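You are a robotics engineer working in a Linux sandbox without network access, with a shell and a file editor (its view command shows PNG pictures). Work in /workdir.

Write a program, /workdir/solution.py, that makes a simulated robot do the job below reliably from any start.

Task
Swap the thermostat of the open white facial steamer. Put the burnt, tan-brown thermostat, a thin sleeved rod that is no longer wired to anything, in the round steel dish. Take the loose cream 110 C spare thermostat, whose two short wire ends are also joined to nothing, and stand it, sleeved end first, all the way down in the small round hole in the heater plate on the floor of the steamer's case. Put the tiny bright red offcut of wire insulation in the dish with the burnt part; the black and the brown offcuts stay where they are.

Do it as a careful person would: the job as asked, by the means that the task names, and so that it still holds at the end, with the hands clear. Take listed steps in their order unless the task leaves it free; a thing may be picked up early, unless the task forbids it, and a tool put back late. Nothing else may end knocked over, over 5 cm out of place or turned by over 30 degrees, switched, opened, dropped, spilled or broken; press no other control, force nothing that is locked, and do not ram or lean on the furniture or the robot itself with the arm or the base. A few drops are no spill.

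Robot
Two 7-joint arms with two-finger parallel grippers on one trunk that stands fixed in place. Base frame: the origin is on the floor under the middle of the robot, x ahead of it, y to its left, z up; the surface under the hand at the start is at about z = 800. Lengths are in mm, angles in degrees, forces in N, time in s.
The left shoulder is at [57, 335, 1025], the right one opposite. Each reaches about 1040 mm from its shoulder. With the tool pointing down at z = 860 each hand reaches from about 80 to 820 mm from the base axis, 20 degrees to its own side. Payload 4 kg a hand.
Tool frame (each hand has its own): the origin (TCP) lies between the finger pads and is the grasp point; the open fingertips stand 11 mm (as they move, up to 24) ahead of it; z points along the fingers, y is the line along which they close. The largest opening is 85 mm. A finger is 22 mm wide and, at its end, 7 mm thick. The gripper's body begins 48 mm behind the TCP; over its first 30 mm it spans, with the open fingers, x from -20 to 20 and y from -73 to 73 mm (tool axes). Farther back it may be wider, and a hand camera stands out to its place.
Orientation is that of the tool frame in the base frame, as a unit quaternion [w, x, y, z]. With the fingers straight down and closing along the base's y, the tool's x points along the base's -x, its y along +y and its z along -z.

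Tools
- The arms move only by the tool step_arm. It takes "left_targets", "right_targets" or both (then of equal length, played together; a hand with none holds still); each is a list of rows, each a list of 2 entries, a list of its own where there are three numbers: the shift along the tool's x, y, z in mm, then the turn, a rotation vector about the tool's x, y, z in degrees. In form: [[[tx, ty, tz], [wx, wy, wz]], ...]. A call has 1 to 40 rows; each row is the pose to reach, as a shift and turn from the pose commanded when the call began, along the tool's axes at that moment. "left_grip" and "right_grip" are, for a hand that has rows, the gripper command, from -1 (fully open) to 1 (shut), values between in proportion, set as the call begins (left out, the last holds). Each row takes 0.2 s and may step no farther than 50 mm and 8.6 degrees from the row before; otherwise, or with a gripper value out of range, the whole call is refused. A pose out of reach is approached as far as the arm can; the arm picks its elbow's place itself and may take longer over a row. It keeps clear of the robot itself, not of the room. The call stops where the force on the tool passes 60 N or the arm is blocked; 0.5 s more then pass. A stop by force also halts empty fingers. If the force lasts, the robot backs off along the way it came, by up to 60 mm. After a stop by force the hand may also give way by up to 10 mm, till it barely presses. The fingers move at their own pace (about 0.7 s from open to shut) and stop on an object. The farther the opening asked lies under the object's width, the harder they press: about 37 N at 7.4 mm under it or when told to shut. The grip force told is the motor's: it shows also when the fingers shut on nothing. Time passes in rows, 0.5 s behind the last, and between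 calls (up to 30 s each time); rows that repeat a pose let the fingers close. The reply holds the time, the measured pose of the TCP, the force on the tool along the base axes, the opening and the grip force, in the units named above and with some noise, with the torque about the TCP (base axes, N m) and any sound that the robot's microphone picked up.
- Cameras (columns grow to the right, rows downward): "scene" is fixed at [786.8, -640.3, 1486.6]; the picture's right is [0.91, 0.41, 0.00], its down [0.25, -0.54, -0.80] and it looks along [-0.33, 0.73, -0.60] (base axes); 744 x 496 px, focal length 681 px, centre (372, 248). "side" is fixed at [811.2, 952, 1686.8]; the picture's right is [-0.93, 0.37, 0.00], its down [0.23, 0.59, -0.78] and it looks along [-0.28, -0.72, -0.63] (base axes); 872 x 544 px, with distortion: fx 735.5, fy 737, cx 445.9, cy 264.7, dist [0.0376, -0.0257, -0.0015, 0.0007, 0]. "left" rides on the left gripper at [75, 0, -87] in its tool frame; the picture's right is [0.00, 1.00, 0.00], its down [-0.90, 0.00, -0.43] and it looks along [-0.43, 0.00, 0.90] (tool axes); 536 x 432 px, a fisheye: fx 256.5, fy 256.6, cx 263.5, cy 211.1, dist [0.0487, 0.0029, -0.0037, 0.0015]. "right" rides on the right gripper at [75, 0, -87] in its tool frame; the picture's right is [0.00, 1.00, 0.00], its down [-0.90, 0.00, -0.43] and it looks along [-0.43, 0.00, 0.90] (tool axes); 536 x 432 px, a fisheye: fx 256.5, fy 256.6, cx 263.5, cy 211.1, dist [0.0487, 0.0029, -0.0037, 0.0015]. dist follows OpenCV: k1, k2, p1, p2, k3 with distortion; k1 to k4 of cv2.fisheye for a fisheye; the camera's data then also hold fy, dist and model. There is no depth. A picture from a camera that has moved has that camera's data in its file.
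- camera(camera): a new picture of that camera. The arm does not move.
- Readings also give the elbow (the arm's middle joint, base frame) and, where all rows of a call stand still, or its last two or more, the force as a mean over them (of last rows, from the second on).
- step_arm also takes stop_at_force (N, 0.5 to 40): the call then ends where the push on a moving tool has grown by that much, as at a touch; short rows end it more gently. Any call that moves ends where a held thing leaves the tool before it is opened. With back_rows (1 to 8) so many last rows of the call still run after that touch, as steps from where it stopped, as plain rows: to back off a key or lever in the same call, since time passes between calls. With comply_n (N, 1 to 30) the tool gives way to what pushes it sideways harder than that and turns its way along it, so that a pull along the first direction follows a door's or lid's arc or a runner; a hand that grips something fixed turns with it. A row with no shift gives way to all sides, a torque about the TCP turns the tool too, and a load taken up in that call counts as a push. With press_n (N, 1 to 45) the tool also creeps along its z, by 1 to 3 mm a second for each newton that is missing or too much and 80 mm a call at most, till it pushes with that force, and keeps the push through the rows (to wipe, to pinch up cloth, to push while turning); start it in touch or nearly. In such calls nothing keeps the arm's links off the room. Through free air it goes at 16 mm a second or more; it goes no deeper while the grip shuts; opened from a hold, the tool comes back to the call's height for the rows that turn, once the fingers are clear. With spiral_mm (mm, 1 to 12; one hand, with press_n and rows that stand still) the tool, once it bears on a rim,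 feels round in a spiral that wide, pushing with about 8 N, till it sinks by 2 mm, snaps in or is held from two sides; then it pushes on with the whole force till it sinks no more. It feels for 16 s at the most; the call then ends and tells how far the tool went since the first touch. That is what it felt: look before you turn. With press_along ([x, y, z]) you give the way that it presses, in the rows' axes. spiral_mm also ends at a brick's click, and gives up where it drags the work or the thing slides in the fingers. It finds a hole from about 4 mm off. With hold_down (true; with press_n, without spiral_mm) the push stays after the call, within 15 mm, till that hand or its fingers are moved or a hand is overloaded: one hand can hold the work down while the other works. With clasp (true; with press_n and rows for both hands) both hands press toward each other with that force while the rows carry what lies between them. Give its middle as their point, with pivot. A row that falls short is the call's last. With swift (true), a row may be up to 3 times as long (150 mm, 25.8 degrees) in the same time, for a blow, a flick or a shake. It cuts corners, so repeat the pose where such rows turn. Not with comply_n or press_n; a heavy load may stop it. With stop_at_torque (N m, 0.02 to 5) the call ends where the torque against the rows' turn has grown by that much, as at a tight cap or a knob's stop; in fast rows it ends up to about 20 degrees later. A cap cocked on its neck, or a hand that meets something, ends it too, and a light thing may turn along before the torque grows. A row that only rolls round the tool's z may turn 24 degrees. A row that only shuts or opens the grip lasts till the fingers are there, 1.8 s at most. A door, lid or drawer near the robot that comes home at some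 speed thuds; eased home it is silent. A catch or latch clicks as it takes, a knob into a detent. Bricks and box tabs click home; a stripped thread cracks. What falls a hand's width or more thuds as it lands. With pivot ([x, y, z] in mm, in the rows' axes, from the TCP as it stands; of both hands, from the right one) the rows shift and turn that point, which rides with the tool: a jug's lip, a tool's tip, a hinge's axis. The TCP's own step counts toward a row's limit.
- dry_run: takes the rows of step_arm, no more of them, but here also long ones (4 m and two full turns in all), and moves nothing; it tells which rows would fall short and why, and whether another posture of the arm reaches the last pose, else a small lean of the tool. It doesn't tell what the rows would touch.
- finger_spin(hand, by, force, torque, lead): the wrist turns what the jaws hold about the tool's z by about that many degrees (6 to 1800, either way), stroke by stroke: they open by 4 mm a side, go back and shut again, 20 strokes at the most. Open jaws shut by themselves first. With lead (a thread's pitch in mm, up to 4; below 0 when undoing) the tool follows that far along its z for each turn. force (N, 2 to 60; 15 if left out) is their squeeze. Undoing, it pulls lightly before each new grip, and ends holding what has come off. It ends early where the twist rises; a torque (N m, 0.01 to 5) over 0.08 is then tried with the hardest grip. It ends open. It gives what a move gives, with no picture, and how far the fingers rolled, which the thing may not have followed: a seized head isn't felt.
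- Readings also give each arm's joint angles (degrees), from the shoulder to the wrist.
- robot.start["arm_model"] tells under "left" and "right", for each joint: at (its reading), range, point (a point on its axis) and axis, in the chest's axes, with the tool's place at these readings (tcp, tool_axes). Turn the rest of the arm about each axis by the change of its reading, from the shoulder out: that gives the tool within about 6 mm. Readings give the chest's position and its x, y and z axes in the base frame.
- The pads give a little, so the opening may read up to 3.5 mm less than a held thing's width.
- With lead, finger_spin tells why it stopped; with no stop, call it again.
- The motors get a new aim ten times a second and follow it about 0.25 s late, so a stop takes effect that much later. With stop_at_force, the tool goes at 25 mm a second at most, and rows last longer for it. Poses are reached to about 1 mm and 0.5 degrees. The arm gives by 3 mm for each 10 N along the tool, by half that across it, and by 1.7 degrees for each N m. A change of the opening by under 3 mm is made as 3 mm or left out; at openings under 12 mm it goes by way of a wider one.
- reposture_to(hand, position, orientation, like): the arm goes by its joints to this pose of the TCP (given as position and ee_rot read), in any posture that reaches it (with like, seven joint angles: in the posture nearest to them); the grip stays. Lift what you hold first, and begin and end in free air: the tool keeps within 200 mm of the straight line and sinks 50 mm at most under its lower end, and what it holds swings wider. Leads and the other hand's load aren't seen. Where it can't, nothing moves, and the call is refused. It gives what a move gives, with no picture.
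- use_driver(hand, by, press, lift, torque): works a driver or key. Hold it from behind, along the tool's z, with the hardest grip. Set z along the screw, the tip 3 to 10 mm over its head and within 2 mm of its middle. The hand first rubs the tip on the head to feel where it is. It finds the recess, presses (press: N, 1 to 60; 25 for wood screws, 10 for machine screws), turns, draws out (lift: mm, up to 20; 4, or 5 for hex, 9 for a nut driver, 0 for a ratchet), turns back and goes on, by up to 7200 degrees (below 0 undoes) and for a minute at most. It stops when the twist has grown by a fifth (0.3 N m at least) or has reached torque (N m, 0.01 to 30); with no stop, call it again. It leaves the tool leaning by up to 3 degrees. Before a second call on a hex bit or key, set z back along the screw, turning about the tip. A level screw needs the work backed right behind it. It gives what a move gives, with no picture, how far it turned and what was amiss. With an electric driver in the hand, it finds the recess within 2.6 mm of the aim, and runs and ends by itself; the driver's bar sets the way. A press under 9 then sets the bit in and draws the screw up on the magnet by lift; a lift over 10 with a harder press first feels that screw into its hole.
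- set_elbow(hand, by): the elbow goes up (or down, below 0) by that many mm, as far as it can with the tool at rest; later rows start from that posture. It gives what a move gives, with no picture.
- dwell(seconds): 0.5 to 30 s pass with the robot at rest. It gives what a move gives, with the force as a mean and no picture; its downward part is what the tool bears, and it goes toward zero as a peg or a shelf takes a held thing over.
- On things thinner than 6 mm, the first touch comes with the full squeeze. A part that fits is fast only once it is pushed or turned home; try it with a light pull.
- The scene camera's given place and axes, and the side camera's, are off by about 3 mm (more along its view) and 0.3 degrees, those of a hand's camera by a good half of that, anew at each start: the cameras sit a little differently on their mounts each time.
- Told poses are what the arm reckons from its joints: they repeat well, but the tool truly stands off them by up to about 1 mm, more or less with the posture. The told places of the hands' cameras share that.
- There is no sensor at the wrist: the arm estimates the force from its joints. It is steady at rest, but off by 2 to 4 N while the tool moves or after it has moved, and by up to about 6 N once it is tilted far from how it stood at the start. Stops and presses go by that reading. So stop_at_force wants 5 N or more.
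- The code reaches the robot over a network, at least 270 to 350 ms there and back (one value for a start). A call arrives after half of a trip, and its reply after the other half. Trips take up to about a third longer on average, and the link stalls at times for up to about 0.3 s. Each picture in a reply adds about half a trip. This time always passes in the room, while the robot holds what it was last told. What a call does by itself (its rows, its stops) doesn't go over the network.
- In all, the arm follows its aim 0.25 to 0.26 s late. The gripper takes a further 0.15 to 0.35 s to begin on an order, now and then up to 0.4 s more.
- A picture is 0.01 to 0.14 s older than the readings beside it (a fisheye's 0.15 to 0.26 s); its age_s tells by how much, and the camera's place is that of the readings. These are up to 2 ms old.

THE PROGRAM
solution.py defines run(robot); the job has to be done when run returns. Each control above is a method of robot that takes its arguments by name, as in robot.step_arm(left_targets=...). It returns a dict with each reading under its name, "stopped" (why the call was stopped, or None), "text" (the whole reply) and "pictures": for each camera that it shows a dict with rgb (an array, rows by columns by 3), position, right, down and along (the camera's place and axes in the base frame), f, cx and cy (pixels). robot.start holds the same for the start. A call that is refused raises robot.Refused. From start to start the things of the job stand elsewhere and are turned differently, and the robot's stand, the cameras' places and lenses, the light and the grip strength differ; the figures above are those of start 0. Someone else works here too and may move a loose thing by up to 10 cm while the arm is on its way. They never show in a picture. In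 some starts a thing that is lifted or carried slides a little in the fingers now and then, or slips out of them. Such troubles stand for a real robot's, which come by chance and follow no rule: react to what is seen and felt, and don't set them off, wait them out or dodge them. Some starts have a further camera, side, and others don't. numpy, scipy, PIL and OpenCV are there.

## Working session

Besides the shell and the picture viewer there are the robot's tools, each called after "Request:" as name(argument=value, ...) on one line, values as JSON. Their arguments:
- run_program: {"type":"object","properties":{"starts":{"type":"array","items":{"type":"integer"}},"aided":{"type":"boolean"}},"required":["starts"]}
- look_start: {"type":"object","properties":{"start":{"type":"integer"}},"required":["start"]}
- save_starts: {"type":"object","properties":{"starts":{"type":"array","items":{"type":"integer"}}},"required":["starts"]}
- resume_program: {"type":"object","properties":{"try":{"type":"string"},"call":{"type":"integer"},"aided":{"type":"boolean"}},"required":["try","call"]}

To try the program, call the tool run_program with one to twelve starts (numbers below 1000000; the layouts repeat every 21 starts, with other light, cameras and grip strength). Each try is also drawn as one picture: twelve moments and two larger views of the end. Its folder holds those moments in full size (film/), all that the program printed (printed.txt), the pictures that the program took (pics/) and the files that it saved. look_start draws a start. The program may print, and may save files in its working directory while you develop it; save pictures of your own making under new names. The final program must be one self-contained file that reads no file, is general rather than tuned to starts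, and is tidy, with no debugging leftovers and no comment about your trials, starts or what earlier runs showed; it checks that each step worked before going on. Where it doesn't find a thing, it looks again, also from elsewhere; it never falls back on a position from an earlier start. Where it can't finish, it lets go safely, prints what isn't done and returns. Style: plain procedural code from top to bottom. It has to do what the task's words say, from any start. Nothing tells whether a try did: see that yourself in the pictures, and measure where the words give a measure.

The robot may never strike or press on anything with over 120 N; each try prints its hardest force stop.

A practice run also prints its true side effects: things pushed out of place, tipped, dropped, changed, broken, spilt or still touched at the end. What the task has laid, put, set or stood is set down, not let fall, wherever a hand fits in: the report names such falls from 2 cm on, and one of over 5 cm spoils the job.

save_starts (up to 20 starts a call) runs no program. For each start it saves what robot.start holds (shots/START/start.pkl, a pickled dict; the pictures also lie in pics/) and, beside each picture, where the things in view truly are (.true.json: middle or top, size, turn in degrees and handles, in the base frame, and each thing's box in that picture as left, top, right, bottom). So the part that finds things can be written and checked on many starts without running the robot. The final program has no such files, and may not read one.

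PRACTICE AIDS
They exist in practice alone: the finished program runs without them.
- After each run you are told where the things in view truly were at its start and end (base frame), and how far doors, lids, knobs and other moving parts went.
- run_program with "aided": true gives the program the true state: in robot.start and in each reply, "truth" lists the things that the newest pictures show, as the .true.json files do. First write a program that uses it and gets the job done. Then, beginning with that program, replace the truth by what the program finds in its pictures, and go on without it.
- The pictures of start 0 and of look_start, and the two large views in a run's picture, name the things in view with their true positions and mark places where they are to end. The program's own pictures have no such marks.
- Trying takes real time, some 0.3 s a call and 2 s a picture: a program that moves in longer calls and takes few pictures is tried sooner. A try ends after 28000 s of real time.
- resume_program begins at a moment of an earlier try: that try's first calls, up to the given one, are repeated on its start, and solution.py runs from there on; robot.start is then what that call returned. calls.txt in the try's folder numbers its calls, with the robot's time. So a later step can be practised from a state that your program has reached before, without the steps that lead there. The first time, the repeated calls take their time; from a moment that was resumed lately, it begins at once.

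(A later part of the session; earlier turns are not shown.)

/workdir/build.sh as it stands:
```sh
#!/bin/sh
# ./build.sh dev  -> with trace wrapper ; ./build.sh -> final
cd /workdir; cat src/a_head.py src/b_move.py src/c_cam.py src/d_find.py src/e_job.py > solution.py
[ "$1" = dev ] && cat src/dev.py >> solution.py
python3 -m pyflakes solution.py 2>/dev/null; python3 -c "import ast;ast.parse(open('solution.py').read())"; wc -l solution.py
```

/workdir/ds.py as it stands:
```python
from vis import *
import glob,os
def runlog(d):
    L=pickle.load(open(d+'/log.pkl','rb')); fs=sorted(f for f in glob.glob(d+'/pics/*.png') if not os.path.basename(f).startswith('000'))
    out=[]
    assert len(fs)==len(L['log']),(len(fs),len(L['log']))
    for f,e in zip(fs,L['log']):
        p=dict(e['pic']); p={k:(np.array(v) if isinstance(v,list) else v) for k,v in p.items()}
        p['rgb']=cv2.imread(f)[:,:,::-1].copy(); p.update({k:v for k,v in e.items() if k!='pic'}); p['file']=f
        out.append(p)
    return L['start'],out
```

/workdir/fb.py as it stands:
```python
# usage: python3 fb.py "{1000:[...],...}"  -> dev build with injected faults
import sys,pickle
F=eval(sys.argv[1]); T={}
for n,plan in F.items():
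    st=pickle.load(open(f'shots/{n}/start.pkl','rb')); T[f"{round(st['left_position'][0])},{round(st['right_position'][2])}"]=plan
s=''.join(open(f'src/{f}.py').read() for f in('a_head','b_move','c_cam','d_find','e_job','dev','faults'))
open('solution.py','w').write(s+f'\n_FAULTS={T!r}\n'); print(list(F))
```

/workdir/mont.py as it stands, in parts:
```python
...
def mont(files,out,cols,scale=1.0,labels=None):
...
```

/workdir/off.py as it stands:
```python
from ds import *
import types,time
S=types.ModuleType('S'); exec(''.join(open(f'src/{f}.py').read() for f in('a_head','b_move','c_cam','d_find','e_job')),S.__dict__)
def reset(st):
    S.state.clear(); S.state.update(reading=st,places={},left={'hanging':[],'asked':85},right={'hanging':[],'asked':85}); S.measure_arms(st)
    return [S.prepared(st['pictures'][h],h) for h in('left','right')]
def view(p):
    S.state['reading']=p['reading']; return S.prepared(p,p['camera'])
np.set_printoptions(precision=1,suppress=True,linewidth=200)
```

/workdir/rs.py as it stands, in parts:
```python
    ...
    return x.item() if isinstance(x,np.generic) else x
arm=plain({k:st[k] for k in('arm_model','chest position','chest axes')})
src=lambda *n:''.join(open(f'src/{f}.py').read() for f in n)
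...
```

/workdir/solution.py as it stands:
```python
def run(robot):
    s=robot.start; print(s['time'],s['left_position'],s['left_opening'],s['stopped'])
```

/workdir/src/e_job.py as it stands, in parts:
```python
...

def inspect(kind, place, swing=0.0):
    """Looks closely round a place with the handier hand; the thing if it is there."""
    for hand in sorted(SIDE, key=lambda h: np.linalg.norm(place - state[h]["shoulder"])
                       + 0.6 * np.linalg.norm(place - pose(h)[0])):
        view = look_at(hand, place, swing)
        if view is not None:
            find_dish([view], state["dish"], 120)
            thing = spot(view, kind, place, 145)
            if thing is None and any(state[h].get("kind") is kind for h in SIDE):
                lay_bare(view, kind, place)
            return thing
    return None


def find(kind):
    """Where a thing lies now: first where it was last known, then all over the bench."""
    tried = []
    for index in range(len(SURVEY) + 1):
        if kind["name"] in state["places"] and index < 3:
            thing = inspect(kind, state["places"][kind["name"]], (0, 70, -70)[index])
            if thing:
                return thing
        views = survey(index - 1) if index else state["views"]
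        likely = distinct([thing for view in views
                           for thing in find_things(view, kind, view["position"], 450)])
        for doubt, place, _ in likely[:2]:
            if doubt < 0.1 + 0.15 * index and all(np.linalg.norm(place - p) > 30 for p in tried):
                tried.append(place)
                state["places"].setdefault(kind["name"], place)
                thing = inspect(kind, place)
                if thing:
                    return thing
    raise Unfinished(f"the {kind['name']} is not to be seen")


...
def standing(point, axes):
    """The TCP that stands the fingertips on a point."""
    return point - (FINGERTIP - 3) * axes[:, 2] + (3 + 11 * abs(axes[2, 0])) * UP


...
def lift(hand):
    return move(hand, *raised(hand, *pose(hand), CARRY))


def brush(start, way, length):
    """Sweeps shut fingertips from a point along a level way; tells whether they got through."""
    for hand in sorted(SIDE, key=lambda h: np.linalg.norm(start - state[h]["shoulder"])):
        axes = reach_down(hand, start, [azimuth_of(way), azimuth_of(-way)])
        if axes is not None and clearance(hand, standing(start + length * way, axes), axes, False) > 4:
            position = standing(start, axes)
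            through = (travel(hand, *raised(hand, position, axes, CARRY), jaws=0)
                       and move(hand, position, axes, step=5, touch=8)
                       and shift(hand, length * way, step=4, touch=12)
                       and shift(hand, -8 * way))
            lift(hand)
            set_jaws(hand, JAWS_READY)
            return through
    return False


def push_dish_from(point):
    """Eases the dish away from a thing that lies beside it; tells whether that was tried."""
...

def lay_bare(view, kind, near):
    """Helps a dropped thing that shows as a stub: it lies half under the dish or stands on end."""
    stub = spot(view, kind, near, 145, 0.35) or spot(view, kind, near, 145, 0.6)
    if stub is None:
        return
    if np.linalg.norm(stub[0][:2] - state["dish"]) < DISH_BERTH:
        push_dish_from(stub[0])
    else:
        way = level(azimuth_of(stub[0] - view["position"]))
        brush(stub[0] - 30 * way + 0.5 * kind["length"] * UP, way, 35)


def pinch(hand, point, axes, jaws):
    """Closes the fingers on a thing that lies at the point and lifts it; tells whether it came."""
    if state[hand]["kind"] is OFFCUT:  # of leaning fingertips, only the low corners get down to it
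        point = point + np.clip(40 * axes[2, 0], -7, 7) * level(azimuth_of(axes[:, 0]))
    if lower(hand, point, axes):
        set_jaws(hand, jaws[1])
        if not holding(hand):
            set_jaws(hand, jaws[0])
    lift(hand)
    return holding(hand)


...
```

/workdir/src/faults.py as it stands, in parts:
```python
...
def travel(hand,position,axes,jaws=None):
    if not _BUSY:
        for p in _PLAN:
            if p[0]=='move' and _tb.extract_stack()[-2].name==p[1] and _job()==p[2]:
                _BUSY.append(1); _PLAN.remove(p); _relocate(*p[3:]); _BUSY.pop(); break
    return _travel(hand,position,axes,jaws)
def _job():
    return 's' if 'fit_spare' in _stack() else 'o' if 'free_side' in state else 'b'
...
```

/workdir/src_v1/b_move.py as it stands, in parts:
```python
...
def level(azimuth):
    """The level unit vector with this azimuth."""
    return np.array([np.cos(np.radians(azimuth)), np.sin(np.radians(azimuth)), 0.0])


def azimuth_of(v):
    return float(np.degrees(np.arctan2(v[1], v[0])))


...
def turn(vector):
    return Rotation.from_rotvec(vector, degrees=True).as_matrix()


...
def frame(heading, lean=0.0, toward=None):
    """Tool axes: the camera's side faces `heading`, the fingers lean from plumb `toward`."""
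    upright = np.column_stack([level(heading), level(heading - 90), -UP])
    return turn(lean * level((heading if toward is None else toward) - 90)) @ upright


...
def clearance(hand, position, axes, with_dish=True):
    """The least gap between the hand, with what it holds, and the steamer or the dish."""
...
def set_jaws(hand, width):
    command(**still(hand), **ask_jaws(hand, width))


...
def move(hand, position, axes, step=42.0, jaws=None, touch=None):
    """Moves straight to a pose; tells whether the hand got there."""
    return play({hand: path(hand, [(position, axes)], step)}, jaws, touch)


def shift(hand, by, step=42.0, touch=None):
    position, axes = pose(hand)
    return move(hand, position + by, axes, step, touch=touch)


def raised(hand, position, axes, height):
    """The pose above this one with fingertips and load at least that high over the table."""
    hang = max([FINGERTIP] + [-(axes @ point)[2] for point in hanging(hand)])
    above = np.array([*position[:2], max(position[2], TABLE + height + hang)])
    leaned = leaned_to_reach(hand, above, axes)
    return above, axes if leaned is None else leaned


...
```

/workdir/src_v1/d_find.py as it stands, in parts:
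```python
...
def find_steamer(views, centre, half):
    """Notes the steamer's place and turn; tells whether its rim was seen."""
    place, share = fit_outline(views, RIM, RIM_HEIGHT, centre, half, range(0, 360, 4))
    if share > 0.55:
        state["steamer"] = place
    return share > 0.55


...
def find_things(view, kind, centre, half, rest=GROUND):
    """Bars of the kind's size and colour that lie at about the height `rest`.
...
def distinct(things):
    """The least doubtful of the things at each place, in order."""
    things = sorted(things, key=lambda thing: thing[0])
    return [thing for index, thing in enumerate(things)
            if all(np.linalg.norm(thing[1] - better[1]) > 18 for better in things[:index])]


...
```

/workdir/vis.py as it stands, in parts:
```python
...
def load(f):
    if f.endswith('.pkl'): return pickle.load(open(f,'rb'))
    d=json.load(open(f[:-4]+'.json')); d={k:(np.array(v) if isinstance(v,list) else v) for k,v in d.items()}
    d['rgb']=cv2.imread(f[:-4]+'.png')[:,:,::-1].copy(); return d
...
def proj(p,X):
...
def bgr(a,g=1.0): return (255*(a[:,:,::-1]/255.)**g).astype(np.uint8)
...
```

```bash
cd /workdir && python3 - <<'E'
p='src/e_job.py'; s=open(p).read()
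a='''        if axes is not None and clearance(hand, standing(start + length * way, axes), axes, False) > 4:
            position = standing(start, axes)
            through = (travel(hand, *raised(hand, position, axes, CARRY), jaws=0)
                       and move(hand, position, axes, step=5, touch=8)
                       and shift(hand, length * way, step=4, touch=12)
                       and shift(hand, -8 * way))
            lift(hand)
            set_jaws(hand, JAWS_READY)
            return through
    return False
'''
b='''        if axes is None:
            continue
        position = standing(start, axes)
        if clearance(hand, position + length * way, axes, with_dish=False) > 4:
            through = (travel(hand, *raised(hand, position, axes, CARRY), jaws=0)
                       and move(hand, position, axes, step=5, touch=8)
                       and shift(hand, length * way, step=4, touch=12)
                       and shift(hand, -8 * way))
            lift(hand)
            set_jaws(hand, JAWS_READY)
            return through
    return False
'''
assert a in s; open(p,'w').write(s.replace(a,b))
E
cat >> src/faults.py <<'E'
_carry=carry_to_dish
def carry_to_dish(hand):
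    for p in _PLAN:
        if p[0]=='beside' and p[1]==_job():
            _PLAN.remove(p); r,bearing,heading,under=p[2:]; c=np.array([*state['dish'],TABLE]); asked=state[hand]['asked']
            if under:
                a=frame(heading,35,bearing+180); pt=c+r*level(bearing)+4*UP
                travel(hand,*raised(hand,standing(pt+40*level(bearing),a),a,CARRY)); move(hand,standing(pt+40*level(bearing),a),a,10,touch=8); move(hand,standing(pt,a),a,5,touch=8)
                set_jaws(hand,26); shift(hand,40*level(bearing)+10*UP,10); lift(hand)
            else:
                a=frame(heading); travel(hand,standing(c+r*level(bearing)+50*UP,a),a); set_jaws(hand,26)
            set_jaws(hand,asked); _t('    > BESIDE injected'); break
    return _carry(hand)
E
python3 - <<'E'
import json,glob
for n in range(1000,1020):
    for f in glob.glob(f'/workdir/shots/{n}/pics/000_scene.true.json'):
        j=json.load(open(f)); j=j if isinstance(j,list) else j['things']
        print(n,[t['centre'][:2] for t in j if t['name'] in('steel parts dish','spare thermostat')],end='; ')
E
```

```text
1000 [[398.0, 156.0], [480.0, -181.0]]; 1001 [[357.0, 208.0], [480.0, -181.0]]; 1002 [[354.0, 301.0], [480.0, -231.0]]; 1003 [[332.0, 370.0], [430.0, -181.0]]; 1004 [[353.0, 261.0], [480.0, -181.0]]; 1005 [[323.0, -39.0], [430.0, -181.0]]; 1006 [[360.0, 138.0], [480.0, -231.0]]; 1007 [[322.0, 322.0], [480.0, -181.0]]; 1008 [[405.0, 110.0], [480.0, -181.0]]; 1009 [[356.0, 29.0], [480.0, -181.0]]; 1010 [[408.0, 319.0], [480.0, -181.0]]; 1011 [[361.0, 373.0], [480.0, -231.0]]; 1012 [[330.0, 393.0], [480.0, -181.0]]; 1013 [[354.0, 267.0], [480.0, -181.0]]; 1014 [[386.0, 271.0], [480.0, -181.0]]; 1015 [[418.0, 92.0], [480.0, -181.0]]; 1016 [[334.0, 136.0], [430.0, -231.0]]; 1017 [[335.0, 412.0], [480.0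, -181.0]]; 1018 [[370.0, 320.0], [480.0, -181.0]]; 1019 [[365.0, 365.0], [480.0, -231.0]]; 
```

```bash
cd /workdir && python3 fb.py "{1002:[('beside','o',80,-90,0,0)],1013:[('beside','o',80,-70,100,0)],1014:[('beside','o',68,-90,0,1)],1001:[('beside','b',84,0,90,0)],1004:[('slip','travel<insert_spare','s',0.2)],1018:[('beside','o',90,-120,20,0)]}"
```

```text
[1002, 1013, 1014, 1001, 1004, 1018]
```

Request:
run_program(starts=[1002,1013,1014,1001,1004,1018], aided=true)

```text
start 1002: the program ran to its end; ended at 210 s after 98 calls; force stops 0; side effects: none; picture: runs/032_start1002/film.png
truly, at the start (base frame, mm): burnt thermostat middle [769.0, 170.0, 809.0], turned -90.0 degrees; steel parts dish middle [354.0, 301.0, 821.0], turned 143.0 degrees; spare thermostat middle [480.0, -231.0, 804.0], turned 0.0 degrees; heater hole top [723.0, -90.0, 819.0], turned -90.0 degrees; insulation offcut middle [500.0, -100.0, 802.0], turned -90.0 degrees; heat knob middle [595.0, -124.0, 889.0], turned to 35.0 degrees (shut -35.0, open 35.0); steamer power switch middle [592.0, -69.0, 884.0], turned to -25.0 degrees (shut -25.0, open 25.0); steamer cord middle [593.0, 391.0, 807.0]; insulating tape middle [700.0, 235.0, 814.0], turned 50.0 degrees; blackened fuse middle [670.0, 370.0, 803.0], turned -11.0 degrees; white switch lead middle [655.0, -37.0, 900.0]; wired thermostat middle [646.0, -132.0, 844.0], turned 177.0 degrees; thermostat lead middle [664.0, -104.0, 861.0]; white lamp lead middle [669.0, -24.0, 881.0]; thermostat lead middle [649.0, -80.0, 842.0]; red wire splice middle [705.0, -98.0, 882.0], turned 106.0 degrees
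truly, at the end (base frame, mm): burnt thermostat middle [356.0, 351.0, 818.0], turned -102.0 degrees; steel parts dish middle [357.0, 332.0, 821.0], turned 146.0 degrees; spare thermostat middle [722.0, -90.0, 850.0], turned 10.0 degrees; heater hole top [723.0, -90.0, 819.0], turned -90.0 degrees; insulation offcut middle [354.0, 311.0, 816.0], turned -3.0 degrees; fuse test button middle [644.0, 580.0, 831.0], slid to -0.0 (shut 0.0, open 2.0); steamer cord middle [593.0, 391.0, 807.0]; pliers middle [609.0, -618.0, 808.0], turned -15.0 degrees; insulation offcut middle [645.0, -495.0, 802.0], turned 110.0 degrees; steam nozzle middle [695.0, -350.0, 870.0], turned to 0.0 degrees (shut 0.0, open 90.0); fuse tester middle [680.0, 580.0, 818.0], turned -90.0 degrees; blackened fuse middle [670.0, 370.0, 803.0], turned -11.0 degrees; steamer plug middle [786.0, 435.0, 818.0], turned -90.0 degrees; insulating tape middle [715.0, -710.0, 809.0], turned -20.0 degrees; insulating tape middle [700.0, 235.0, 814.0], turned 50.0 degrees; heat knob middle [595.0, -124.0, 889.0], turned to 35.0 degrees (shut -35.0, open 35.0)
truly, parts that move: heat knob turns from -35 (shut) to 35 (open) degrees: 35 at the start, 35 to 35 on the way, 35 at the end; steamer power switch turns from -25 (shut) to 25 (open) degrees: -25 at the start, -25 to -25 on the way, -25 at the end; rear strap screw turns from 0 (shut) to 540 (open) degrees: 0 at the start, 0 to 0 on the way, 0 at the end; steam nozzle turns from 0 (shut) to 90 (open) degrees: -0 at the start, -0 to -0 on the way, 0 at the end; arm set screw turns from 0 (shut) to 540 (open) degrees: 0 at the start, 0 to 0 on the way, 0 at the end; fuse test button slides from 0 (shut) to 2 (open) mm: -0 at the start, -0 to -0 on the way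, -0 at the end; corner plate screw turns from 0 (shut) to 540 (open) degrees: 0 at the start, 0 to 0 on the way, 0 at the end; nose plate screw turns from 0 (shut) to 540 (open) degrees: 0 at the start, 0 to 0 on the way, 0 at the end
Done: burnt thermostat and red offcut in the dish, spare in the hole.

start 1013: the program ran to its end; ended at 210 s after 96 calls; force stops 0; side effects: none; picture: runs/032_start1013/film.png
truly, at the start (base frame, mm): burnt thermostat middle [769.0, 220.0, 809.0], turned -90.0 degrees; steel parts dish middle [354.0, 267.0, 821.0], turned 85.0 degrees; spare thermostat middle [480.0, -181.0, 804.0], turned 0.0 degrees; heater hole top [723.0, -40.0, 819.0], turned -90.0 degrees; insulation offcut middle [500.0, -50.0, 802.0], turned -90.0 degrees; heat knob middle [595.0, -74.0, 889.0], turned to 35.0 degrees (shut -35.0, open 35.0); steamer power switch middle [592.0, -19.0, 884.0], turned to -25.0 degrees (shut -25.0, open 25.0); arm set screw middle [691.0, -92.0, 886.0], turned to 0.0 degrees (shut 0.0, open 540.0); white switch lead middle [655.0, 13.0, 900.0]; wired thermostat middle [646.0, -82.0, 844.0], turned 177.0 degrees; thermostat lead middle [664.0, -54.0, 861.0]; red wire splice middle [705.0, -48.0, 882.0], turned 106.0 degrees; thermostat lead middle [649.0, -30.0, 842.0]; steam nozzle middle [695.0, -300.0, 870.0], turned to -0.0 degrees (shut 0.0, open 90.0); white lamp lead middle [669.0, 26.0, 881.0]; red wire middle [696.0, -10.0, 884.0]
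truly, at the end (base frame, mm): burnt thermostat middle [339.0, 319.0, 818.0], turned -90.0 degrees; steel parts dish middle [342.0, 300.0, 821.0], turned 85.0 degrees; spare thermostat middle [723.0, -39.0, 850.0], turned 11.0 degrees; heater hole top [723.0, -40.0, 819.0], turned -90.0 degrees; insulation offcut middle [342.0, 277.0, 816.0], turned -73.0 degrees; steamer cord middle [593.0, 441.0, 807.0]; pliers middle [609.0, -568.0, 808.0], turned -15.0 degrees; fuse test button middle [644.0, 630.0, 831.0], slid to -0.0 (shut 0.0, open 2.0); insulation offcut middle [645.0, -445.0, 802.0], turned 110.0 degrees; blackened fuse middle [670.0, 420.0, 803.0], turned -11.0 degrees; fuse tester middle [680.0, 630.0, 818.0], turned -90.0 degrees; steam nozzle middle [695.0, -300.0, 870.0], turned to 0.0 degrees (shut 0.0, open 90.0); insulating tape middle [715.0, -660.0, 809.0], turned -20.0 degrees; steamer plug middle [786.0, 485.0, 818.0], turned -90.0 degrees; insulating tape middle [700.0, 285.0, 814.0], turned 50.0 degrees
truly, parts that move: heat knob turns from -35 (shut) to 35 (open) degrees: 35 at the start, 35 to 35 on the way, 35 at the end; steamer power switch turns from -25 (shut) to 25 (open) degrees: -25 at the start, -25 to -25 on the way, -25 at the end; arm set screw turns from 0 (shut) to 540 (open) degrees: 0 at the start, 0 to 0 on the way, 0 at the end; steam nozzle turns from 0 (shut) to 90 (open) degrees: -0 at the start, -0 to -0 on the way, 0 at the end; rear strap screw turns from 0 (shut) to 540 (open) degrees: 0 at the start, 0 to 0 on the way, 0 at the end; nose plate screw turns from 0 (shut) to 540 (open) degrees: 0 at the start, 0 to 0 on the way, 0 at the end; fuse test button slides from 0 (shut) to 2 (open) mm: -0 at the start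, -0 to -0 on the way, -0 at the end
Done: burnt thermostat and red offcut in the dish, spare in the hole.

start 1014: the program ran to its end; ended at 209 s after 97 calls; force stops 0; side effects: none; picture: runs/032_start1014/film.png
truly, at the start (base frame, mm): burnt thermostat middle [769.0, 220.0, 809.0], turned -90.0 degrees; steel parts dish middle [386.0, 271.0, 821.0], turned 109.0 degrees; spare thermostat middle [480.0, -181.0, 804.0], turned 0.0 degrees; heater hole top [723.0, -40.0, 819.0], turned -90.0 degrees; insulation offcut middle [500.0, -50.0, 802.0], turned -90.0 degrees; heat knob middle [595.0, -74.0, 889.0], turned to 35.0 degrees (shut -35.0, open 35.0); steamer power switch middle [592.0, -19.0, 884.0], turned to -25.0 degrees (shut -25.0, open 25.0); white switch lead middle [655.0, 13.0, 900.0]; wired thermostat middle [646.0, -82.0, 844.0], turned 177.0 degrees; steamer cord middle [593.0, 441.0, 807.0]; fuse test button middle [644.0, 630.0, 831.0], slid to -0.0 (shut 0.0, open 2.0); arm set screw middle [691.0, -91.0, 886.0], turned to 0.0 degrees (shut 0.0, open 540.0); thermostat lead middle [664.0, -54.0, 861.0]
truly, at the end (base frame, mm): burnt thermostat middle [383.0, 335.0, 818.0], turned -96.0 degrees; steel parts dish middle [386.0, 316.0, 821.0], turned 104.0 degrees; spare thermostat middle [723.0, -39.0, 850.0], turned 10.0 degrees; heater hole top [723.0, -40.0, 819.0], turned -90.0 degrees; insulation offcut middle [386.0, 296.0, 816.0], turned 179.0 degrees; steamer cord middle [593.0, 441.0, 807.0]; pliers middle [609.0, -568.0, 808.0], turned -15.0 degrees; fuse test button middle [644.0, 630.0, 831.0], slid to -0.0 (shut 0.0, open 2.0); insulation offcut middle [645.0, -445.0, 802.0], turned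 110.0 degrees; blackened fuse middle [670.0, 420.0, 803.0], turned -11.0 degrees; fuse tester middle [680.0, 630.0, 818.0], turned -90.0 degrees; steam nozzle middle [695.0, -299.0, 870.0], turned to 0.0 degrees (shut 0.0, open 90.0); insulating tape middle [715.0, -660.0, 809.0], turned -20.0 degrees; steamer plug middle [786.0, 485.0, 818.0], turned -90.0 degrees; insulating tape middle [700.0, 285.0, 814.0], turned 50.0 degrees
truly, parts that move: heat knob turns from -35 (shut) to 35 (open) degrees: 35 at the start, 35 to 35 on the way, 35 at the end; steamer power switch turns from -25 (shut) to 25 (open) degrees: -25 at the start, -25 to -25 on the way, -25 at the end; fuse test button slides from 0 (shut) to 2 (open) mm: -0 at the start, -0 to -0 on the way, -0 at the end; arm set screw turns from 0 (shut) to 540 (open) degrees: 0 at the start, 0 to 0 on the way, 0 at the end; steam nozzle turns from 0 (shut) to 90 (open) degrees: -0 at the start, -0 to -0 on the way, 0 at the end; rear strap screw turns from 0 (shut) to 540 (open) degrees: 0 at the start, 0 to 0 on the way, 0 at the end; nose plate screw turns from 0 (shut) to 540 (open) degrees: 0 at the start, 0 to 0 on the way, 0 at the end
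Done: burnt thermostat and red offcut in the dish, spare in the hole.

start 1001: the program ran to its end; ended at 146 s after 70 calls; force stops 0; side effects: burnt thermostat was let fall 5 cm into its place; picture: runs/032_start1001/film.png
truly, at the start (base frame, mm): burnt thermostat middle [769.0, 220.0, 809.0], turned -90.0 degrees; steel parts dish middle [357.0, 208.0, 821.0], turned 43.0 degrees; spare thermostat middle [480.0, -181.0, 804.0], turned 0.0 degrees; heater hole top [723.0, -40.0, 819.0], turned -90.0 degrees; insulation offcut middle [500.0, -50.0, 802.0], turned -90.0 degrees; heat knob middle [595.0, -74.0, 889.0], turned to 35.0 degrees (shut -35.0, open 35.0); white switch lead middle [655.0, 13.0, 900.0]; arm set screw middle [691.0, -91.0, 886.0], turned to 0.0 degrees (shut 0.0, open 540.0); thermostat lead middle [664.0, -54.0, 861.0]; thermostat lead middle [649.0, -30.0, 842.0]; red wire splice middle [705.0, -48.0, 882.0], turned 106.0 degrees; white lamp lead middle [669.0, 26.0, 881.0]; facial steamer middle [695.0, -57.0, 875.0], turned -90.0 degrees; red wire middle [696.0, -10.0, 884.0]; brown wire middle [669.0, 5.0, 851.0]; steam nozzle middle [695.0, -300.0, 870.0], turned to -0.0 degrees (shut 0.0, open 90.0)
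truly, at the end (base frame, mm): burnt thermostat middle [429.0, 196.0, 804.0], turned -3.0 degrees; steel parts dish middle [357.0, 208.0, 821.0], turned 43.0 degrees; spare thermostat middle [480.0, -181.0, 804.0], turned 0.0 degrees; heater hole top [723.0, -40.0, 819.0], turned -90.0 degrees; insulation offcut middle [500.0, -50.0, 802.0], turned -90.0 degrees; steamer cord middle [593.0, 441.0, 807.0]; pliers middle [609.0, -568.0, 808.0], turned -15.0 degrees; fuse test button middle [644.0, 630.0, 831.0], slid to -0.0 (shut 0.0, open 2.0); insulation offcut middle [645.0, -445.0, 802.0], turned 110.0 degrees; blackened fuse middle [670.0, 420.0, 803.0], turned -11.0 degrees; fuse tester middle [680.0, 630.0, 818.0], turned -90.0 degrees; steam nozzle middle [695.0, -300.0, 870.0], turned to -0.0 degrees (shut 0.0, open 90.0); insulating tape middle [715.0, -660.0, 809.0], turned -20.0 degrees; insulating tape middle [698.0, 288.0, 814.0], turned 49.0 degrees; steamer plug middle [786.0, 485.0, 818.0], turned -90.0 degrees
truly, parts that move: heat knob turns from -35 (shut) to 35 (open) degrees: 35 at the start, 35 to 35 on the way, 35 at the end; arm set screw turns from 0 (shut) to 540 (open) degrees: 0 at the start, 0 to 0 on the way, 0 at the end; steam nozzle turns from 0 (shut) to 90 (open) degrees: -0 at the start, -0 to -0 on the way, -0 at the end; steamer power switch turns from -25 (shut) to 25 (open) degrees: -25 at the start, -25 to -25 on the way, -25 at the end; fuse test button slides from 0 (shut) to 2 (open) mm: -0 at the start, -0 to -0 on the way, -0 at the end; breaker test button slides from 0 (shut) to 2 (open) mm: -0 at the start, -0 to -0 on the way, -0 at the end; front strap screw turns from 0 (shut) to 540 (open) degrees: 0 at the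 start, 0 to 0 on the way, 0 at the end
Stopped: the burnt thermostat is not to be seen. Not done: put the burnt thermostat in the dish; stand the spare in the hole; put the red offcut in the dish; see that the burnt thermostat is still in the dish.

start 1004: the program ran to its end; ended at 213 s after 102 calls; force stops 0; side effects: none; picture: runs/032_start1004/film.png
truly, at the start (base frame, mm): burnt thermostat middle [769.0, 220.0, 809.0], turned -90.0 degrees; steel parts dish middle [353.0, 261.0, 821.0], turned -73.0 degrees; spare thermostat middle [480.0, -181.0, 804.0], turned 0.0 degrees; heater hole top [723.0, -40.0, 819.0], turned -90.0 degrees; insulation offcut middle [500.0, -50.0, 802.0], turned -90.0 degrees; heat knob middle [595.0, -74.0, 889.0], turned to 35.0 degrees (shut -35.0, open 35.0); steamer power switch middle [592.0, -19.0, 884.0], turned to -25.0 degrees (shut -25.0, open 25.0); wired thermostat middle [646.0, -82.0, 844.0], turned 177.0 degrees; arm set screw middle [691.0, -92.0, 886.0], turned to 0.0 degrees (shut 0.0, open 540.0); thermostat lead middle [664.0, -54.0, 861.0]; white switch lead middle [655.0, 13.0, 900.0]; thermostat lead middle [649.0, -30.0, 842.0]; red wire splice middle [705.0, -48.0, 882.0], turned 106.0 degrees; steam nozzle middle [695.0, -300.0, 870.0], turned to -0.0 degrees (shut 0.0, open 90.0); facial steamer middle [695.0, -58.0, 875.0], turned -90.0 degrees; brown wire splice middle [669.0, -35.0, 842.0], turned 16.0 degrees
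truly, at the end (base frame, mm): burnt thermostat middle [348.0, 279.0, 818.0], turned -90.0 degrees; steel parts dish middle [353.0, 261.0, 821.0], turned -73.0 degrees; spare thermostat middle [723.0, -39.0, 850.0], turned -170.0 degrees; heater hole top [723.0, -40.0, 819.0], turned -90.0 degrees; insulation offcut middle [353.0, 237.0, 816.0], turned -90.0 degrees; steamer cord middle [593.0, 441.0, 807.0]; pliers middle [609.0, -568.0, 808.0], turned -15.0 degrees; fuse test button middle [644.0, 630.0, 831.0], slid to -0.0 (shut 0.0, open 2.0); insulation offcut middle [645.0, -445.0, 802.0], turned 110.0 degrees; blackened fuse middle [670.0, 420.0, 803.0], turned -11.0 degrees; fuse tester middle [680.0, 630.0, 818.0], turned -90.0 degrees; steam nozzle middle [695.0, -299.0, 870.0], turned to 0.0 degrees (shut 0.0, open 90.0); insulating tape middle [715.0, -660.0, 809.0], turned -20.0 degrees; steamer plug middle [786.0, 485.0, 818.0], turned -90.0 degrees; insulating tape middle [700.0, 285.0, 814.0], turned 50.0 degrees; insulation offcut middle [765.0, 390.0, 802.0], turned 75.0 degrees
truly, parts that move: heat knob turns from -35 (shut) to 35 (open) degrees: 35 at the start, 35 to 35 on the way, 35 at the end; steamer power switch turns from -25 (shut) to 25 (open) degrees: -25 at the start, -25 to -25 on the way, -25 at the end; arm set screw turns from 0 (shut) to 540 (open) degrees: 0 at the start, 0 to 0 on the way, 0 at the end; steam nozzle turns from 0 (shut) to 90 (open) degrees: -0 at the start, -0 to -0 on the way, 0 at the end; rear strap screw turns from 0 (shut) to 540 (open) degrees: 0 at the start, 0 to 0 on the way, 0 at the end; nose plate screw turns from 0 (shut) to 540 (open) degrees: 0 at the start, 0 to 0 on the way, 0 at the end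; front strap screw turns from 0 (shut) to 540 (open) degrees: 0 at the start, 0 to 0 on the way, 0 at the end; fuse test button slides from 0 (shut) to 2 (open) mm: -0 at the start, -0 to -0 on the way, -0 at the end
Done: burnt thermostat and red offcut in the dish, spare in the hole.

start 1018: the program ran to its end; ended at 200 s after 94 calls; force stops 0; side effects: none; picture: runs/032_start1018/film.png
truly, at the start (base frame, mm): burnt thermostat middle [769.0, 220.0, 809.0], turned -90.0 degrees; steel parts dish middle [370.0, 320.0, 821.0], turned -83.0 degrees; spare thermostat middle [480.0, -181.0, 804.0], turned 0.0 degrees; heater hole top [723.0, -40.0, 819.0], turned -90.0 degrees; heat knob middle [595.0, -74.0, 889.0], turned to 35.0 degrees (shut -35.0, open 35.0); steamer power switch middle [592.0, -19.0, 884.0], turned to -25.0 degrees (shut -25.0, open 25.0); white switch lead middle [655.0, 13.0, 900.0]; wired thermostat middle [646.0, -82.0, 844.0], turned 177.0 degrees; thermostat lead middle [664.0, -54.0, 861.0]; arm set screw middle [691.0, -92.0, 886.0], turned to 0.0 degrees (shut 0.0, open 540.0); thermostat lead middle [649.0, -30.0, 842.0]; white lamp lead middle [669.0, 26.0, 881.0]; red wire splice middle [705.0, -48.0, 882.0], turned 106.0 degrees; brown wire splice middle [669.0, -35.0, 842.0], turned 16.0 degrees; red wire middle [696.0, -10.0, 884.0]; facial steamer middle [695.0, -58.0, 875.0], turned -90.0 degrees
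truly, at the end (base frame, mm): burnt thermostat middle [375.0, 360.0, 818.0], turned -89.0 degrees; steel parts dish middle [381.0, 340.0, 821.0], turned -82.0 degrees; spare thermostat middle [722.0, -40.0, 850.0], turned 10.0 degrees; heater hole top [723.0, -40.0, 819.0], turned -90.0 degrees; insulation offcut middle [380.0, 320.0, 816.0], turned 17.0 degrees; steamer cord middle [593.0, 441.0, 807.0]; pliers middle [609.0, -568.0, 808.0], turned -15.0 degrees; fuse test button middle [644.0, 630.0, 831.0], slid to -0.0 (shut 0.0, open 2.0); insulation offcut middle [645.0, -445.0, 802.0], turned 110.0 degrees; blackened fuse middle [670.0, 420.0, 803.0], turned -11.0 degrees; fuse tester middle [680.0, 630.0, 818.0], turned -90.0 degrees; steam nozzle middle [695.0, -300.0, 870.0], turned to 0.0 degrees (shut 0.0, open 90.0); insulating tape middle [715.0, -660.0, 809.0], turned -20.0 degrees; steamer plug middle [786.0, 485.0, 818.0], turned -90.0 degrees; insulating tape middle [700.0, 285.0, 814.0], turned 50.0 degrees
truly, parts that move: heat knob turns from -35 (shut) to 35 (open) degrees: 35 at the start, 35 to 35 on the way, 35 at the end; steamer power switch turns from -25 (shut) to 25 (open) degrees: -25 at the start, -25 to -25 on the way, -25 at the end; arm set screw turns from 0 (shut) to 540 (open) degrees: 0 at the start, 0 to 0 on the way, 0 at the end; steam nozzle turns from 0 (shut) to 90 (open) degrees: -0 at the start, -0 to -0 on the way, 0 at the end; rear strap screw turns from 0 (shut) to 540 (open) degrees: 0 at the start, 0 to 0 on the way, 0 at the end; fuse test button slides from 0 (shut) to 2 (open) mm: -0 at the start, -0 to -0 on the way, -0 at the end; nose plate screw turns from 0 (shut) to 540 (open) degrees: 0 at the start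, 0 to 0 on the way, 0 at the end; corner plate screw turns from 0 (shut) to 540 (open) degrees: 0 at the start, 0 to 0 on the way, 0 at the end
Done: burnt thermostat and red offcut in the dish, spare in the hole.
```

```bash
cd /workdir && ./build.sh; for n in 1014 1001 1004; do echo == $n; sed -n '/injected/,$p' runs/032_start$n/trace.txt | grep -v "fit_outline\|survey<\|cam#" | cut -c1-140 | head -34; done; grep "TRUTH moved steel" runs/032_start1014/trace.txt runs/032_start1002/trace.txt runs/032_start1013/trace.txt runs/032_start1018/trace.txt
```

```text
1215 solution.py
== 1014
    > BESIDE injected
[70] t=154.9 travel<travel<carry_to_dish R[361.4, 249.3, 882.1] o=12.0 Fz=0.4 
    > carry_to_dish right = False
[71] t=159.8 go_home<make_room<travel R[469.3, -500.3, 1058.8] o=12.0 Fz=-0.7 
[72] t=162.4 travel<travel<look_at L[284.9, 269.1, 990.8] o=24.1 Fz=-1.5 
    > spot red offcut = ([384.6, 199.4, 816.0],[0.1, 1.0, 0.0])
[74] t=166.8 travel<travel<brush L[384.2, 187.4, 882.9] o=0.0 Fz=-1.5 
[75] t=169.4 move<brush<push_dish_from L[384.0, 188.6, 844.1] o=0.0 Fz=-0.4 
    TRUTH moved steel parts dish [386.0, 284.0, 821.0] [386.0, 316.0, 821.0]
[76] t=172.7 move<shift<brush L[384.4, 232.0, 844.7] o=0.0 Fz=-0.1 
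[77] t=173.9 move<shift<brush L[383.9, 224.6, 844.2] o=0.0 Fz=-1.5 
[78] t=175.2 move<lift<brush L[383.8, 224.6, 883.3] o=0.0 Fz=-2.9 
[79] t=176.6 set_jaws<brush<push_dish_from L[383.8, 224.5, 883.2] o=24.1 Fz=-3.0 
    > brush = True
    > push_dish_from = True
[80] t=180.0 travel<travel<look_at L[311.8, 229.2, 991.5] o=24.1 Fz=-2.4 
    > spot red offcut = ([386.7, 199.6, 803.5],[0.0, 1.0, 0.0])
[82] t=183.4 travel<travel<take L[378.7, 199.2, 882.5] o=30.0 Fz=-1.3 
    > spot red offcut = ([387.3, 199.3, 803.5],[0.0, 1.0, 0.0])
[84] t=186.9 move<lower<pinch L[387.6, 199.7, 838.1] o=30.0 Fz=0.0 
[85] t=190.0 move<lower<pinch L[387.0, 198.6, 823.6] o=30.0 Fz=0.3 ['TOUCH']
    > lower left = True
[86] t=191.6 set_jaws<pinch<take L[387.4, 199.6, 824.4] o=16.0 Fz=1.4 
[87] t=193.0 move<lift<pinch L[387.3, 199.7, 882.1] o=16.0 Fz=-1.9 
    > pinch left = True
[88] t=194.7 travel<travel<carry_to_dish L[358.4, 296.7, 882.5] o=16.0 Fz=-0.6 
    TRUTH in left insulation offcut [1.6, -0.3, 22.5] 178.0 90
[90] t=198.6 move<set_down<carry_to_dish L[383.7, 295.8, 843.5] o=16.0 Fz=0.9 
[91] t=200.1 set_jaws<set_down<carry_to_dish L[383.8, 295.7, 843.7] o=24.1 Fz=0.9 
[92] t=201.3 move<lift<set_down L[383.9, 295.7, 882.7] o=24.1 Fz=-0.4 
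    > spot red offcut = ([384.8, 296.3, 816.0],[0.0, 1.0, 0.0])
    > carry_to_dish left = True
[94] t=204.2 travel<travel<look_at L[309.7, 299.9, 990.7] o=24.1 Fz=-0.8 
    > spot burnt thermostat = ([389.7, 335.2, 818.0],[-1.0, 0.1, 0.0])
== 1001
    > BESIDE injected
[17] t=46.1 travel<travel<carry_to_dish L[334.6, 179.8, 882.7] o=0.0 Fz=-0.3 
    > carry_to_dish left = False
[18] t=50.6 travel<travel<look_at L[266.2, 217.4, 990.8] o=24.0 Fz=0.7 
    > spot burnt thermostat = None
    > spot burnt thermostat = ([436.0, 304.1, 818.0],[0.5, 0.8, 0.0])
[20] t=54.4 travel<travel<brush L[415.0, 283.4, 882.4] o=0.0 Fz=0.1 
[21] t=56.5 move<brush<lay_bare L[414.2, 283.0, 860.9] o=0.0 Fz=1.0 
[22] t=59.3 move<shift<brush L[438.6, 308.0, 861.3] o=0.0 Fz=0.8 
[23] t=60.5 move<shift<brush L[433.3, 302.2, 861.4] o=0.0 Fz=0.9 
[24] t=61.7 move<lift<brush L[433.4, 302.4, 882.6] o=0.0 Fz=-0.3 
[25] t=63.4 set_jaws<brush<lay_bare L[433.5, 302.4, 882.5] o=24.0 Fz=-0.2 
    > brush = True
[26] t=67.0 travel<travel<look_at L[673.7, 235.9, 972.8] o=24.0 Fz=-0.4 
    > spot burnt thermostat = None
    > spot burnt thermostat = ([685.4, 299.6, 805.5],[-0.5, 0.9, 0.0])
[28] t=70.8 travel<travel<brush L[697.0, 272.2, 884.3] o=0.0 Fz=-0.4 
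[29] t=73.5 move<brush<lay_bare L[697.2, 272.0, 847.6] o=0.0 Fz=3.2 
[30] t=76.3 move<shift<brush L[682.9, 304.1, 847.5] o=0.0 Fz=1.6 
[31] t=77.5 move<shift<brush L[685.9, 298.9, 847.5] o=0.0 Fz=3.6 
[32] t=78.9 move<lift<brush L[686.5, 297.6, 883.4] o=0.0 Fz=-0.8 
[33] t=80.3 set_jaws<brush<lay_bare L[686.3, 297.7, 883.0] o=24.0 Fz=-0.7 
    > brush = True
[34] t=85.4 travel<travel<look_at L[643.5, 196.8, 973.4] o=24.0 Fz=-0.8 
    > spot burnt thermostat = None
    > spot burnt thermostat = None
    > spot burnt thermostat = None
[39] t=94.6 travel<travel<look_at L[652.2, 406.1, 973.6] o=24.0 Fz=-1.4 
    > spot burnt thermostat = None
    > spot burnt thermostat = ([715.6, 296.1, 805.5],[-0.9, 0.5, 0.0])
[41] t=97.4 travel<travel<brush L[698.9, 319.4, 883.5] o=0.0 Fz=0.9 
[42] t=100.0 move<brush<lay_bare L[697.4, 320.8, 848.0] o=0.0 Fz=0.2 
[43] t=102.8 move<shift<brush L[718.3, 292.1, 847.7] o=0.0 Fz=0.3 
[44] t=104.1 move<shift<brush L[713.7, 298.8, 847.8] o=0.0 Fz=0.1 
== 1004
    > SLIP injected right [433.3, -111.7, 1026.8]
[40] t=90.4 travel<travel<insert_spare R[433.3, -111.7, 1026.8] o=0.0 Fz=-0.1 
    > insert_spare right = False
[47] t=100.7 travel<travel<look_at R[337.1, -167.8, 974.3] o=23.9 Fz=0.8 
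    > spot spare thermostat = ([444.1, -53.7, 805.5],[0.2, 1.0, 0.0])
[49] t=104.2 go_home<make_room<travel R[468.6, -501.1, 1061.5] o=23.9 Fz=0.0 
[50] t=107.4 travel<travel<take L[439.8, -69.7, 880.9] o=24.3 Fz=0.5 
    > spot spare thermostat = ([443.8, -55.6, 805.5],[0.2, 1.0, 0.0])
[52] t=110.8 move<lower<pinch L[442.1, -64.0, 838.5] o=24.3 Fz=1.6 
[53] t=114.0 move<lower<pinch L[442.4, -64.4, 824.1] o=24.3 Fz=1.0 ['TOUCH']
    > lower left = True
[54] t=115.4 set_jaws<pinch<take L[442.5, -64.4, 824.4] o=6.8 Fz=1.6 
[55] t=116.9 move<lift<pinch L[441.8, -64.6, 882.4] o=6.8 Fz=-0.8 
    > pinch left = True
[56] t=120.7 travel<travel<pass_spare L[440.9, -59.0, 903.8] o=6.8 Fz=1.0 
[57] t=124.4 travel<travel<pass_spare L[440.7, -54.3, 924.7] o=6.8 Fz=0.4 
[58] t=127.0 pass_spare<fit_spare R[433.3, -196.9, 1037.2] o=23.9 Fz=1.2 
[59] t=128.4 move<pass_spare<fit_spare R[433.7, -139.3, 979.8] o=23.9 Fz=-0.2 
    TRUTH in left spare thermostat [19.8, -0.2, 20.9] 180.0 45
    > sleeve_end = [441.1, -87.9, 929.6]
[61] t=131.6 move<pass_spare<fit_spare R[435.2, -111.2, 953.0] o=23.9 Fz=0.2 
[62] t=133.0 set_jaws<pass_spare<fit_spare R[435.2, -110.8, 952.4] o=1.1 Fz=1.0 
[63] t=134.5 set_jaws<pass_spare<fit_spare L[440.7, -54.5, 924.6] o=23.9 Fz=1.1 
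[64] t=135.7 move<shift<pass_spare L[440.1, -22.8, 934.5] o=23.9 Fz=1.4 
[65] t=137.3 move<shift<pass_spare L[439.7, 65.4, 988.1] o=23.9 Fz=1.1 
[66] t=142.0 go_home<pass_spare<fit_spare L[470.7, 500.0, 1060.3] o=23.9 Fz=0.9 
    > pass_spare left right = True
[67] t=145.8 travel<travel<insert_spare R[726.2, -33.9, 1039.3] o=1.1 Fz=-0.2 
[68] t=149.5 move<sight_hole<sight_hole R[717.5, -32.0, 972.8] o=1.1 Fz=-1.0 
    TRUTH in right spare thermostat [-5.1, 0.8, 40.8] -169.0 1
    > find_hole = [724.4, -38.4, 852.0]
    > measure_tip = [-12.7, 0.5, 72.4]
[70] t=151.4 move<sight_hole<sight_hole R[720.8, -26.1, 973.3] o=1.1 Fz=-1.9 
    TRUTH in right spare thermostat [-5.2, 0.0, 40.3] -170.0 1
runs/032_start1014/trace.txt:    TRUTH moved steel parts dish [386.0, 271.0, 821.0] [386.0, 282.0, 821.0]
runs/032_start1014/trace.txt:    TRUTH moved steel parts dish [386.0, 284.0, 821.0] [386.0, 316.0, 821.0]
runs/032_start1002/trace.txt:    TRUTH moved steel parts dish [354.0, 301.0, 821.0] [357.0, 332.0, 821.0]
runs/032_start1013/trace.txt:    TRUTH moved steel parts dish [354.0, 267.0, 821.0] [342.0, 300.0, 821.0]
runs/032_start1018/trace.txt:    TRUTH moved steel parts dish [370.0, 320.0, 821.0] [381.0, 340.0, 821.0]
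```

```bash
cd /workdir && cat > t19.py <<'E'
from ds import *
st,ps=runlog('runs/032_start1001')
ims=[];lab=[]
for i,p in enumerate(ps):
    if p['n']<18: continue
    for c in ([429,196,804],)+(([436,304,818],) if p['n']==19 else ()):
        uv=proj(p,c)
        if 15<uv[0]<520 and 15<uv[1]<417 and np.linalg.norm(p['position']-c)<480:
            ims.append(cv2.resize(bgr(cv2.getRectSubPix(p['rgb'],(90,90),tuple(map(float,uv))),0.7),(270,270),interpolation=cv2.INTER_CUBIC)); lab.append(f"{p['n']} {p['position'].round().astype(int)}")
mont(ims[:12],'v/a.png',4,1,lab[:12])
E
python3 t19.py
```

```text
(no output)
```

View /workdir/v/a.png

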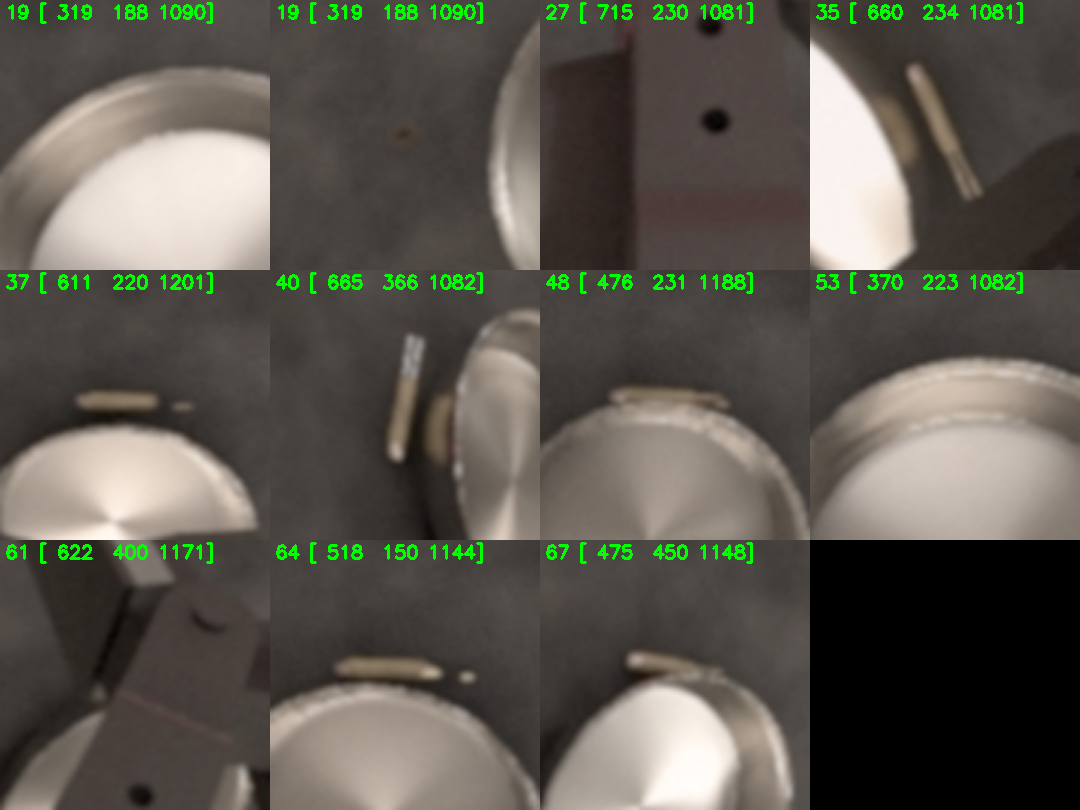

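```bash
cd /workdir && python3 - <<'E'
p='src/e_job.py'; s=open(p).read()
def rep(a,b):
    global s
    assert s.count(a)==1,(s.count(a),a); s=s.replace(a,b)
rep('''def inspect(kind, place, swing=0.0):''','''def inspect(kind, place, swing=0.0, dropped=False):''')
rep('''            if thing is None and any(state[h].get("kind") is kind for h in SIDE):
''','''            if thing is None and dropped:
''')
rep('''    tried = []
    for index''','''    dropped, tried = any(state[hand].get("kind") is kind for hand in SIDE), []
    for index''')
rep('''(0, 70, -70)[index])''','''(0, 70, -70)[index], dropped)''')
rep('''                thing = inspect(kind, place)
                if thing:''','''                thing = inspect(kind, place)
                if not thing and dropped and push_dish_from(place):
                    thing = inspect(kind, place)
                if thing:''')
a=s.index('def lay_bare('); b=s.index('def pinch(')
s=s[:a]+'''def lay_bare(view, kind, near):
    """Helps a dropped thing that shows as a stub: it lies half under the dish or stands on end."""
    stubs = distinct([stub for share in (0.35, 0.6) for stub in find_things(
        view, dict(kind, length=share * kind["length"]), near, 145)])
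    for doubt, place, _ in stubs[:1]:
        way = level(azimuth_of(place - view["position"]))
        if doubt < -0.4 and np.linalg.norm(place[:2] - state["dish"]) < DISH_BERTH:
            push_dish_from(place)
        elif doubt < -0.4:
            brush(place - 30 * way + 0.5 * kind["length"] * UP, way, 35)


'''+s[b:]
open(p,'w').write(s)
E
cat > t20.py <<'E'
# stub candidates in every 'inspect' view of logged runs, against the truth
from off import *
import sys,re
K={'b':(S.BURNT,'burnt thermostat'),'s':(S.SPARE,'spare thermostat'),'o':(S.OFFCUT,'insulation offcut')}
for d in sys.argv[1:]:
    try: st,ps=runlog(d)
    except Exception as e: print(d,'skip',repr(e)[:40]); continue
    if 'arm_model' not in st: st=pickle.load(open('runs/025_start745684/log.pkl','rb'))['start']
    v0=reset(st); sv=[view(p) for p in ps if 'survey' in p['who']][:2]
    if not S.find_steamer(sv,(600,0),450): continue
    for p in ps:
        if 'inspect' not in p['who']: continue
        v=view(p); ray=S.turn(6*v['tool'][:,1]*0)@v['tool'][:,2]; near=v['position']+ray*(800-v['position'][2])/ray[2]; near[2]=800
        for k,(kind,name) in K.items():
            stubs=S.distinct([x for sh in(.35,.6) for x in S.find_things(v,dict(kind,length=sh*kind['length']),near,145)])
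            t=p['known'].get(name)
            for doubt,pl,_ in stubs[:1]:
                if doubt<0:
                    true=t and np.linalg.norm(pl[:2]-t['centre'][:2])<22
                    print(d[5:],p['n'],k,round(doubt,2),pl[:2].round(),('TRUE tilt %s'%t['tilt']) if true else 'false')
E
grep -l "SLIP injected right" runs/0[12]*/trace.txt; python3 t20.py runs/032_start1001 runs/027_start745684 runs/028_start745684 $(grep -l "SLIP injected right" runs/0[12]*1004/trace.txt | xargs -n1 dirname) 2>&1 | head -70
```

```text
runs/019_start1004/trace.txt
runs/021_start1008/trace.txt
runs/021_start1010/trace.txt
032_start1001 7 b -0.81 [686. 300.] false
032_start1001 27 b -0.87 [686. 301.] false
032_start1001 40 b -0.62 [715. 296.] false
032_start1001 51 o -0.38 [499. -50.] TRUE tilt 90
032_start1001 53 b -0.18 [443. 311.] false
Traceback (most recent call last):
  File "/workdir/t20.py", line 9, in <module>
    v0=reset(st); sv=[view(p) for p in ps if 'survey' in p['who']][:2]
  File "/workdir/off.py", line 6, in reset
    return [S.prepared(st['pictures'][h],h) for h in('left','right')]
                       ~~~~~~~~~~~~~~^^^
KeyError: 'left'
```

```bash
cd /workdir && sed -i "s/if 'arm_model' not in st:/if 'left' not in (st.get('pictures') or {}):/" t20.py && python3 t20.py runs/027_start745684 runs/028_start745684 runs/019_start1004 runs/021_start1008 runs/021_start1010 runs/030_start745684 runs/030_start439618 2>&1 | awk '{k=$3" "$(NF>7?NF-2:NF); print}' | grep -v "TRUE tilt 9[0-9]\|TRUE tilt 8[0-9]" | head -50
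```

```text
027_start745684 8 o -0.77 [459. -68.] TRUE tilt 0
027_start745684 15 o -0.78 [457. -66.] TRUE tilt 0
027_start745684 43 b -0.54 [618. 603.] false
027_start745684 43 s -0.34 [617. 661.] false
028_start745684 19 s -0.31 [362. 354.] false
028_start745684 36 o -0.16 [577. -41.] false
019_start1004 68 s -1.05 [447. -52.] TRUE tilt 0
019_start1004 77 b -0.28 [666. 600.] false
019_start1004 77 s -0.26 [666. 658.] false
021_start1008 61 s -0.41 [455. 123.] false
```

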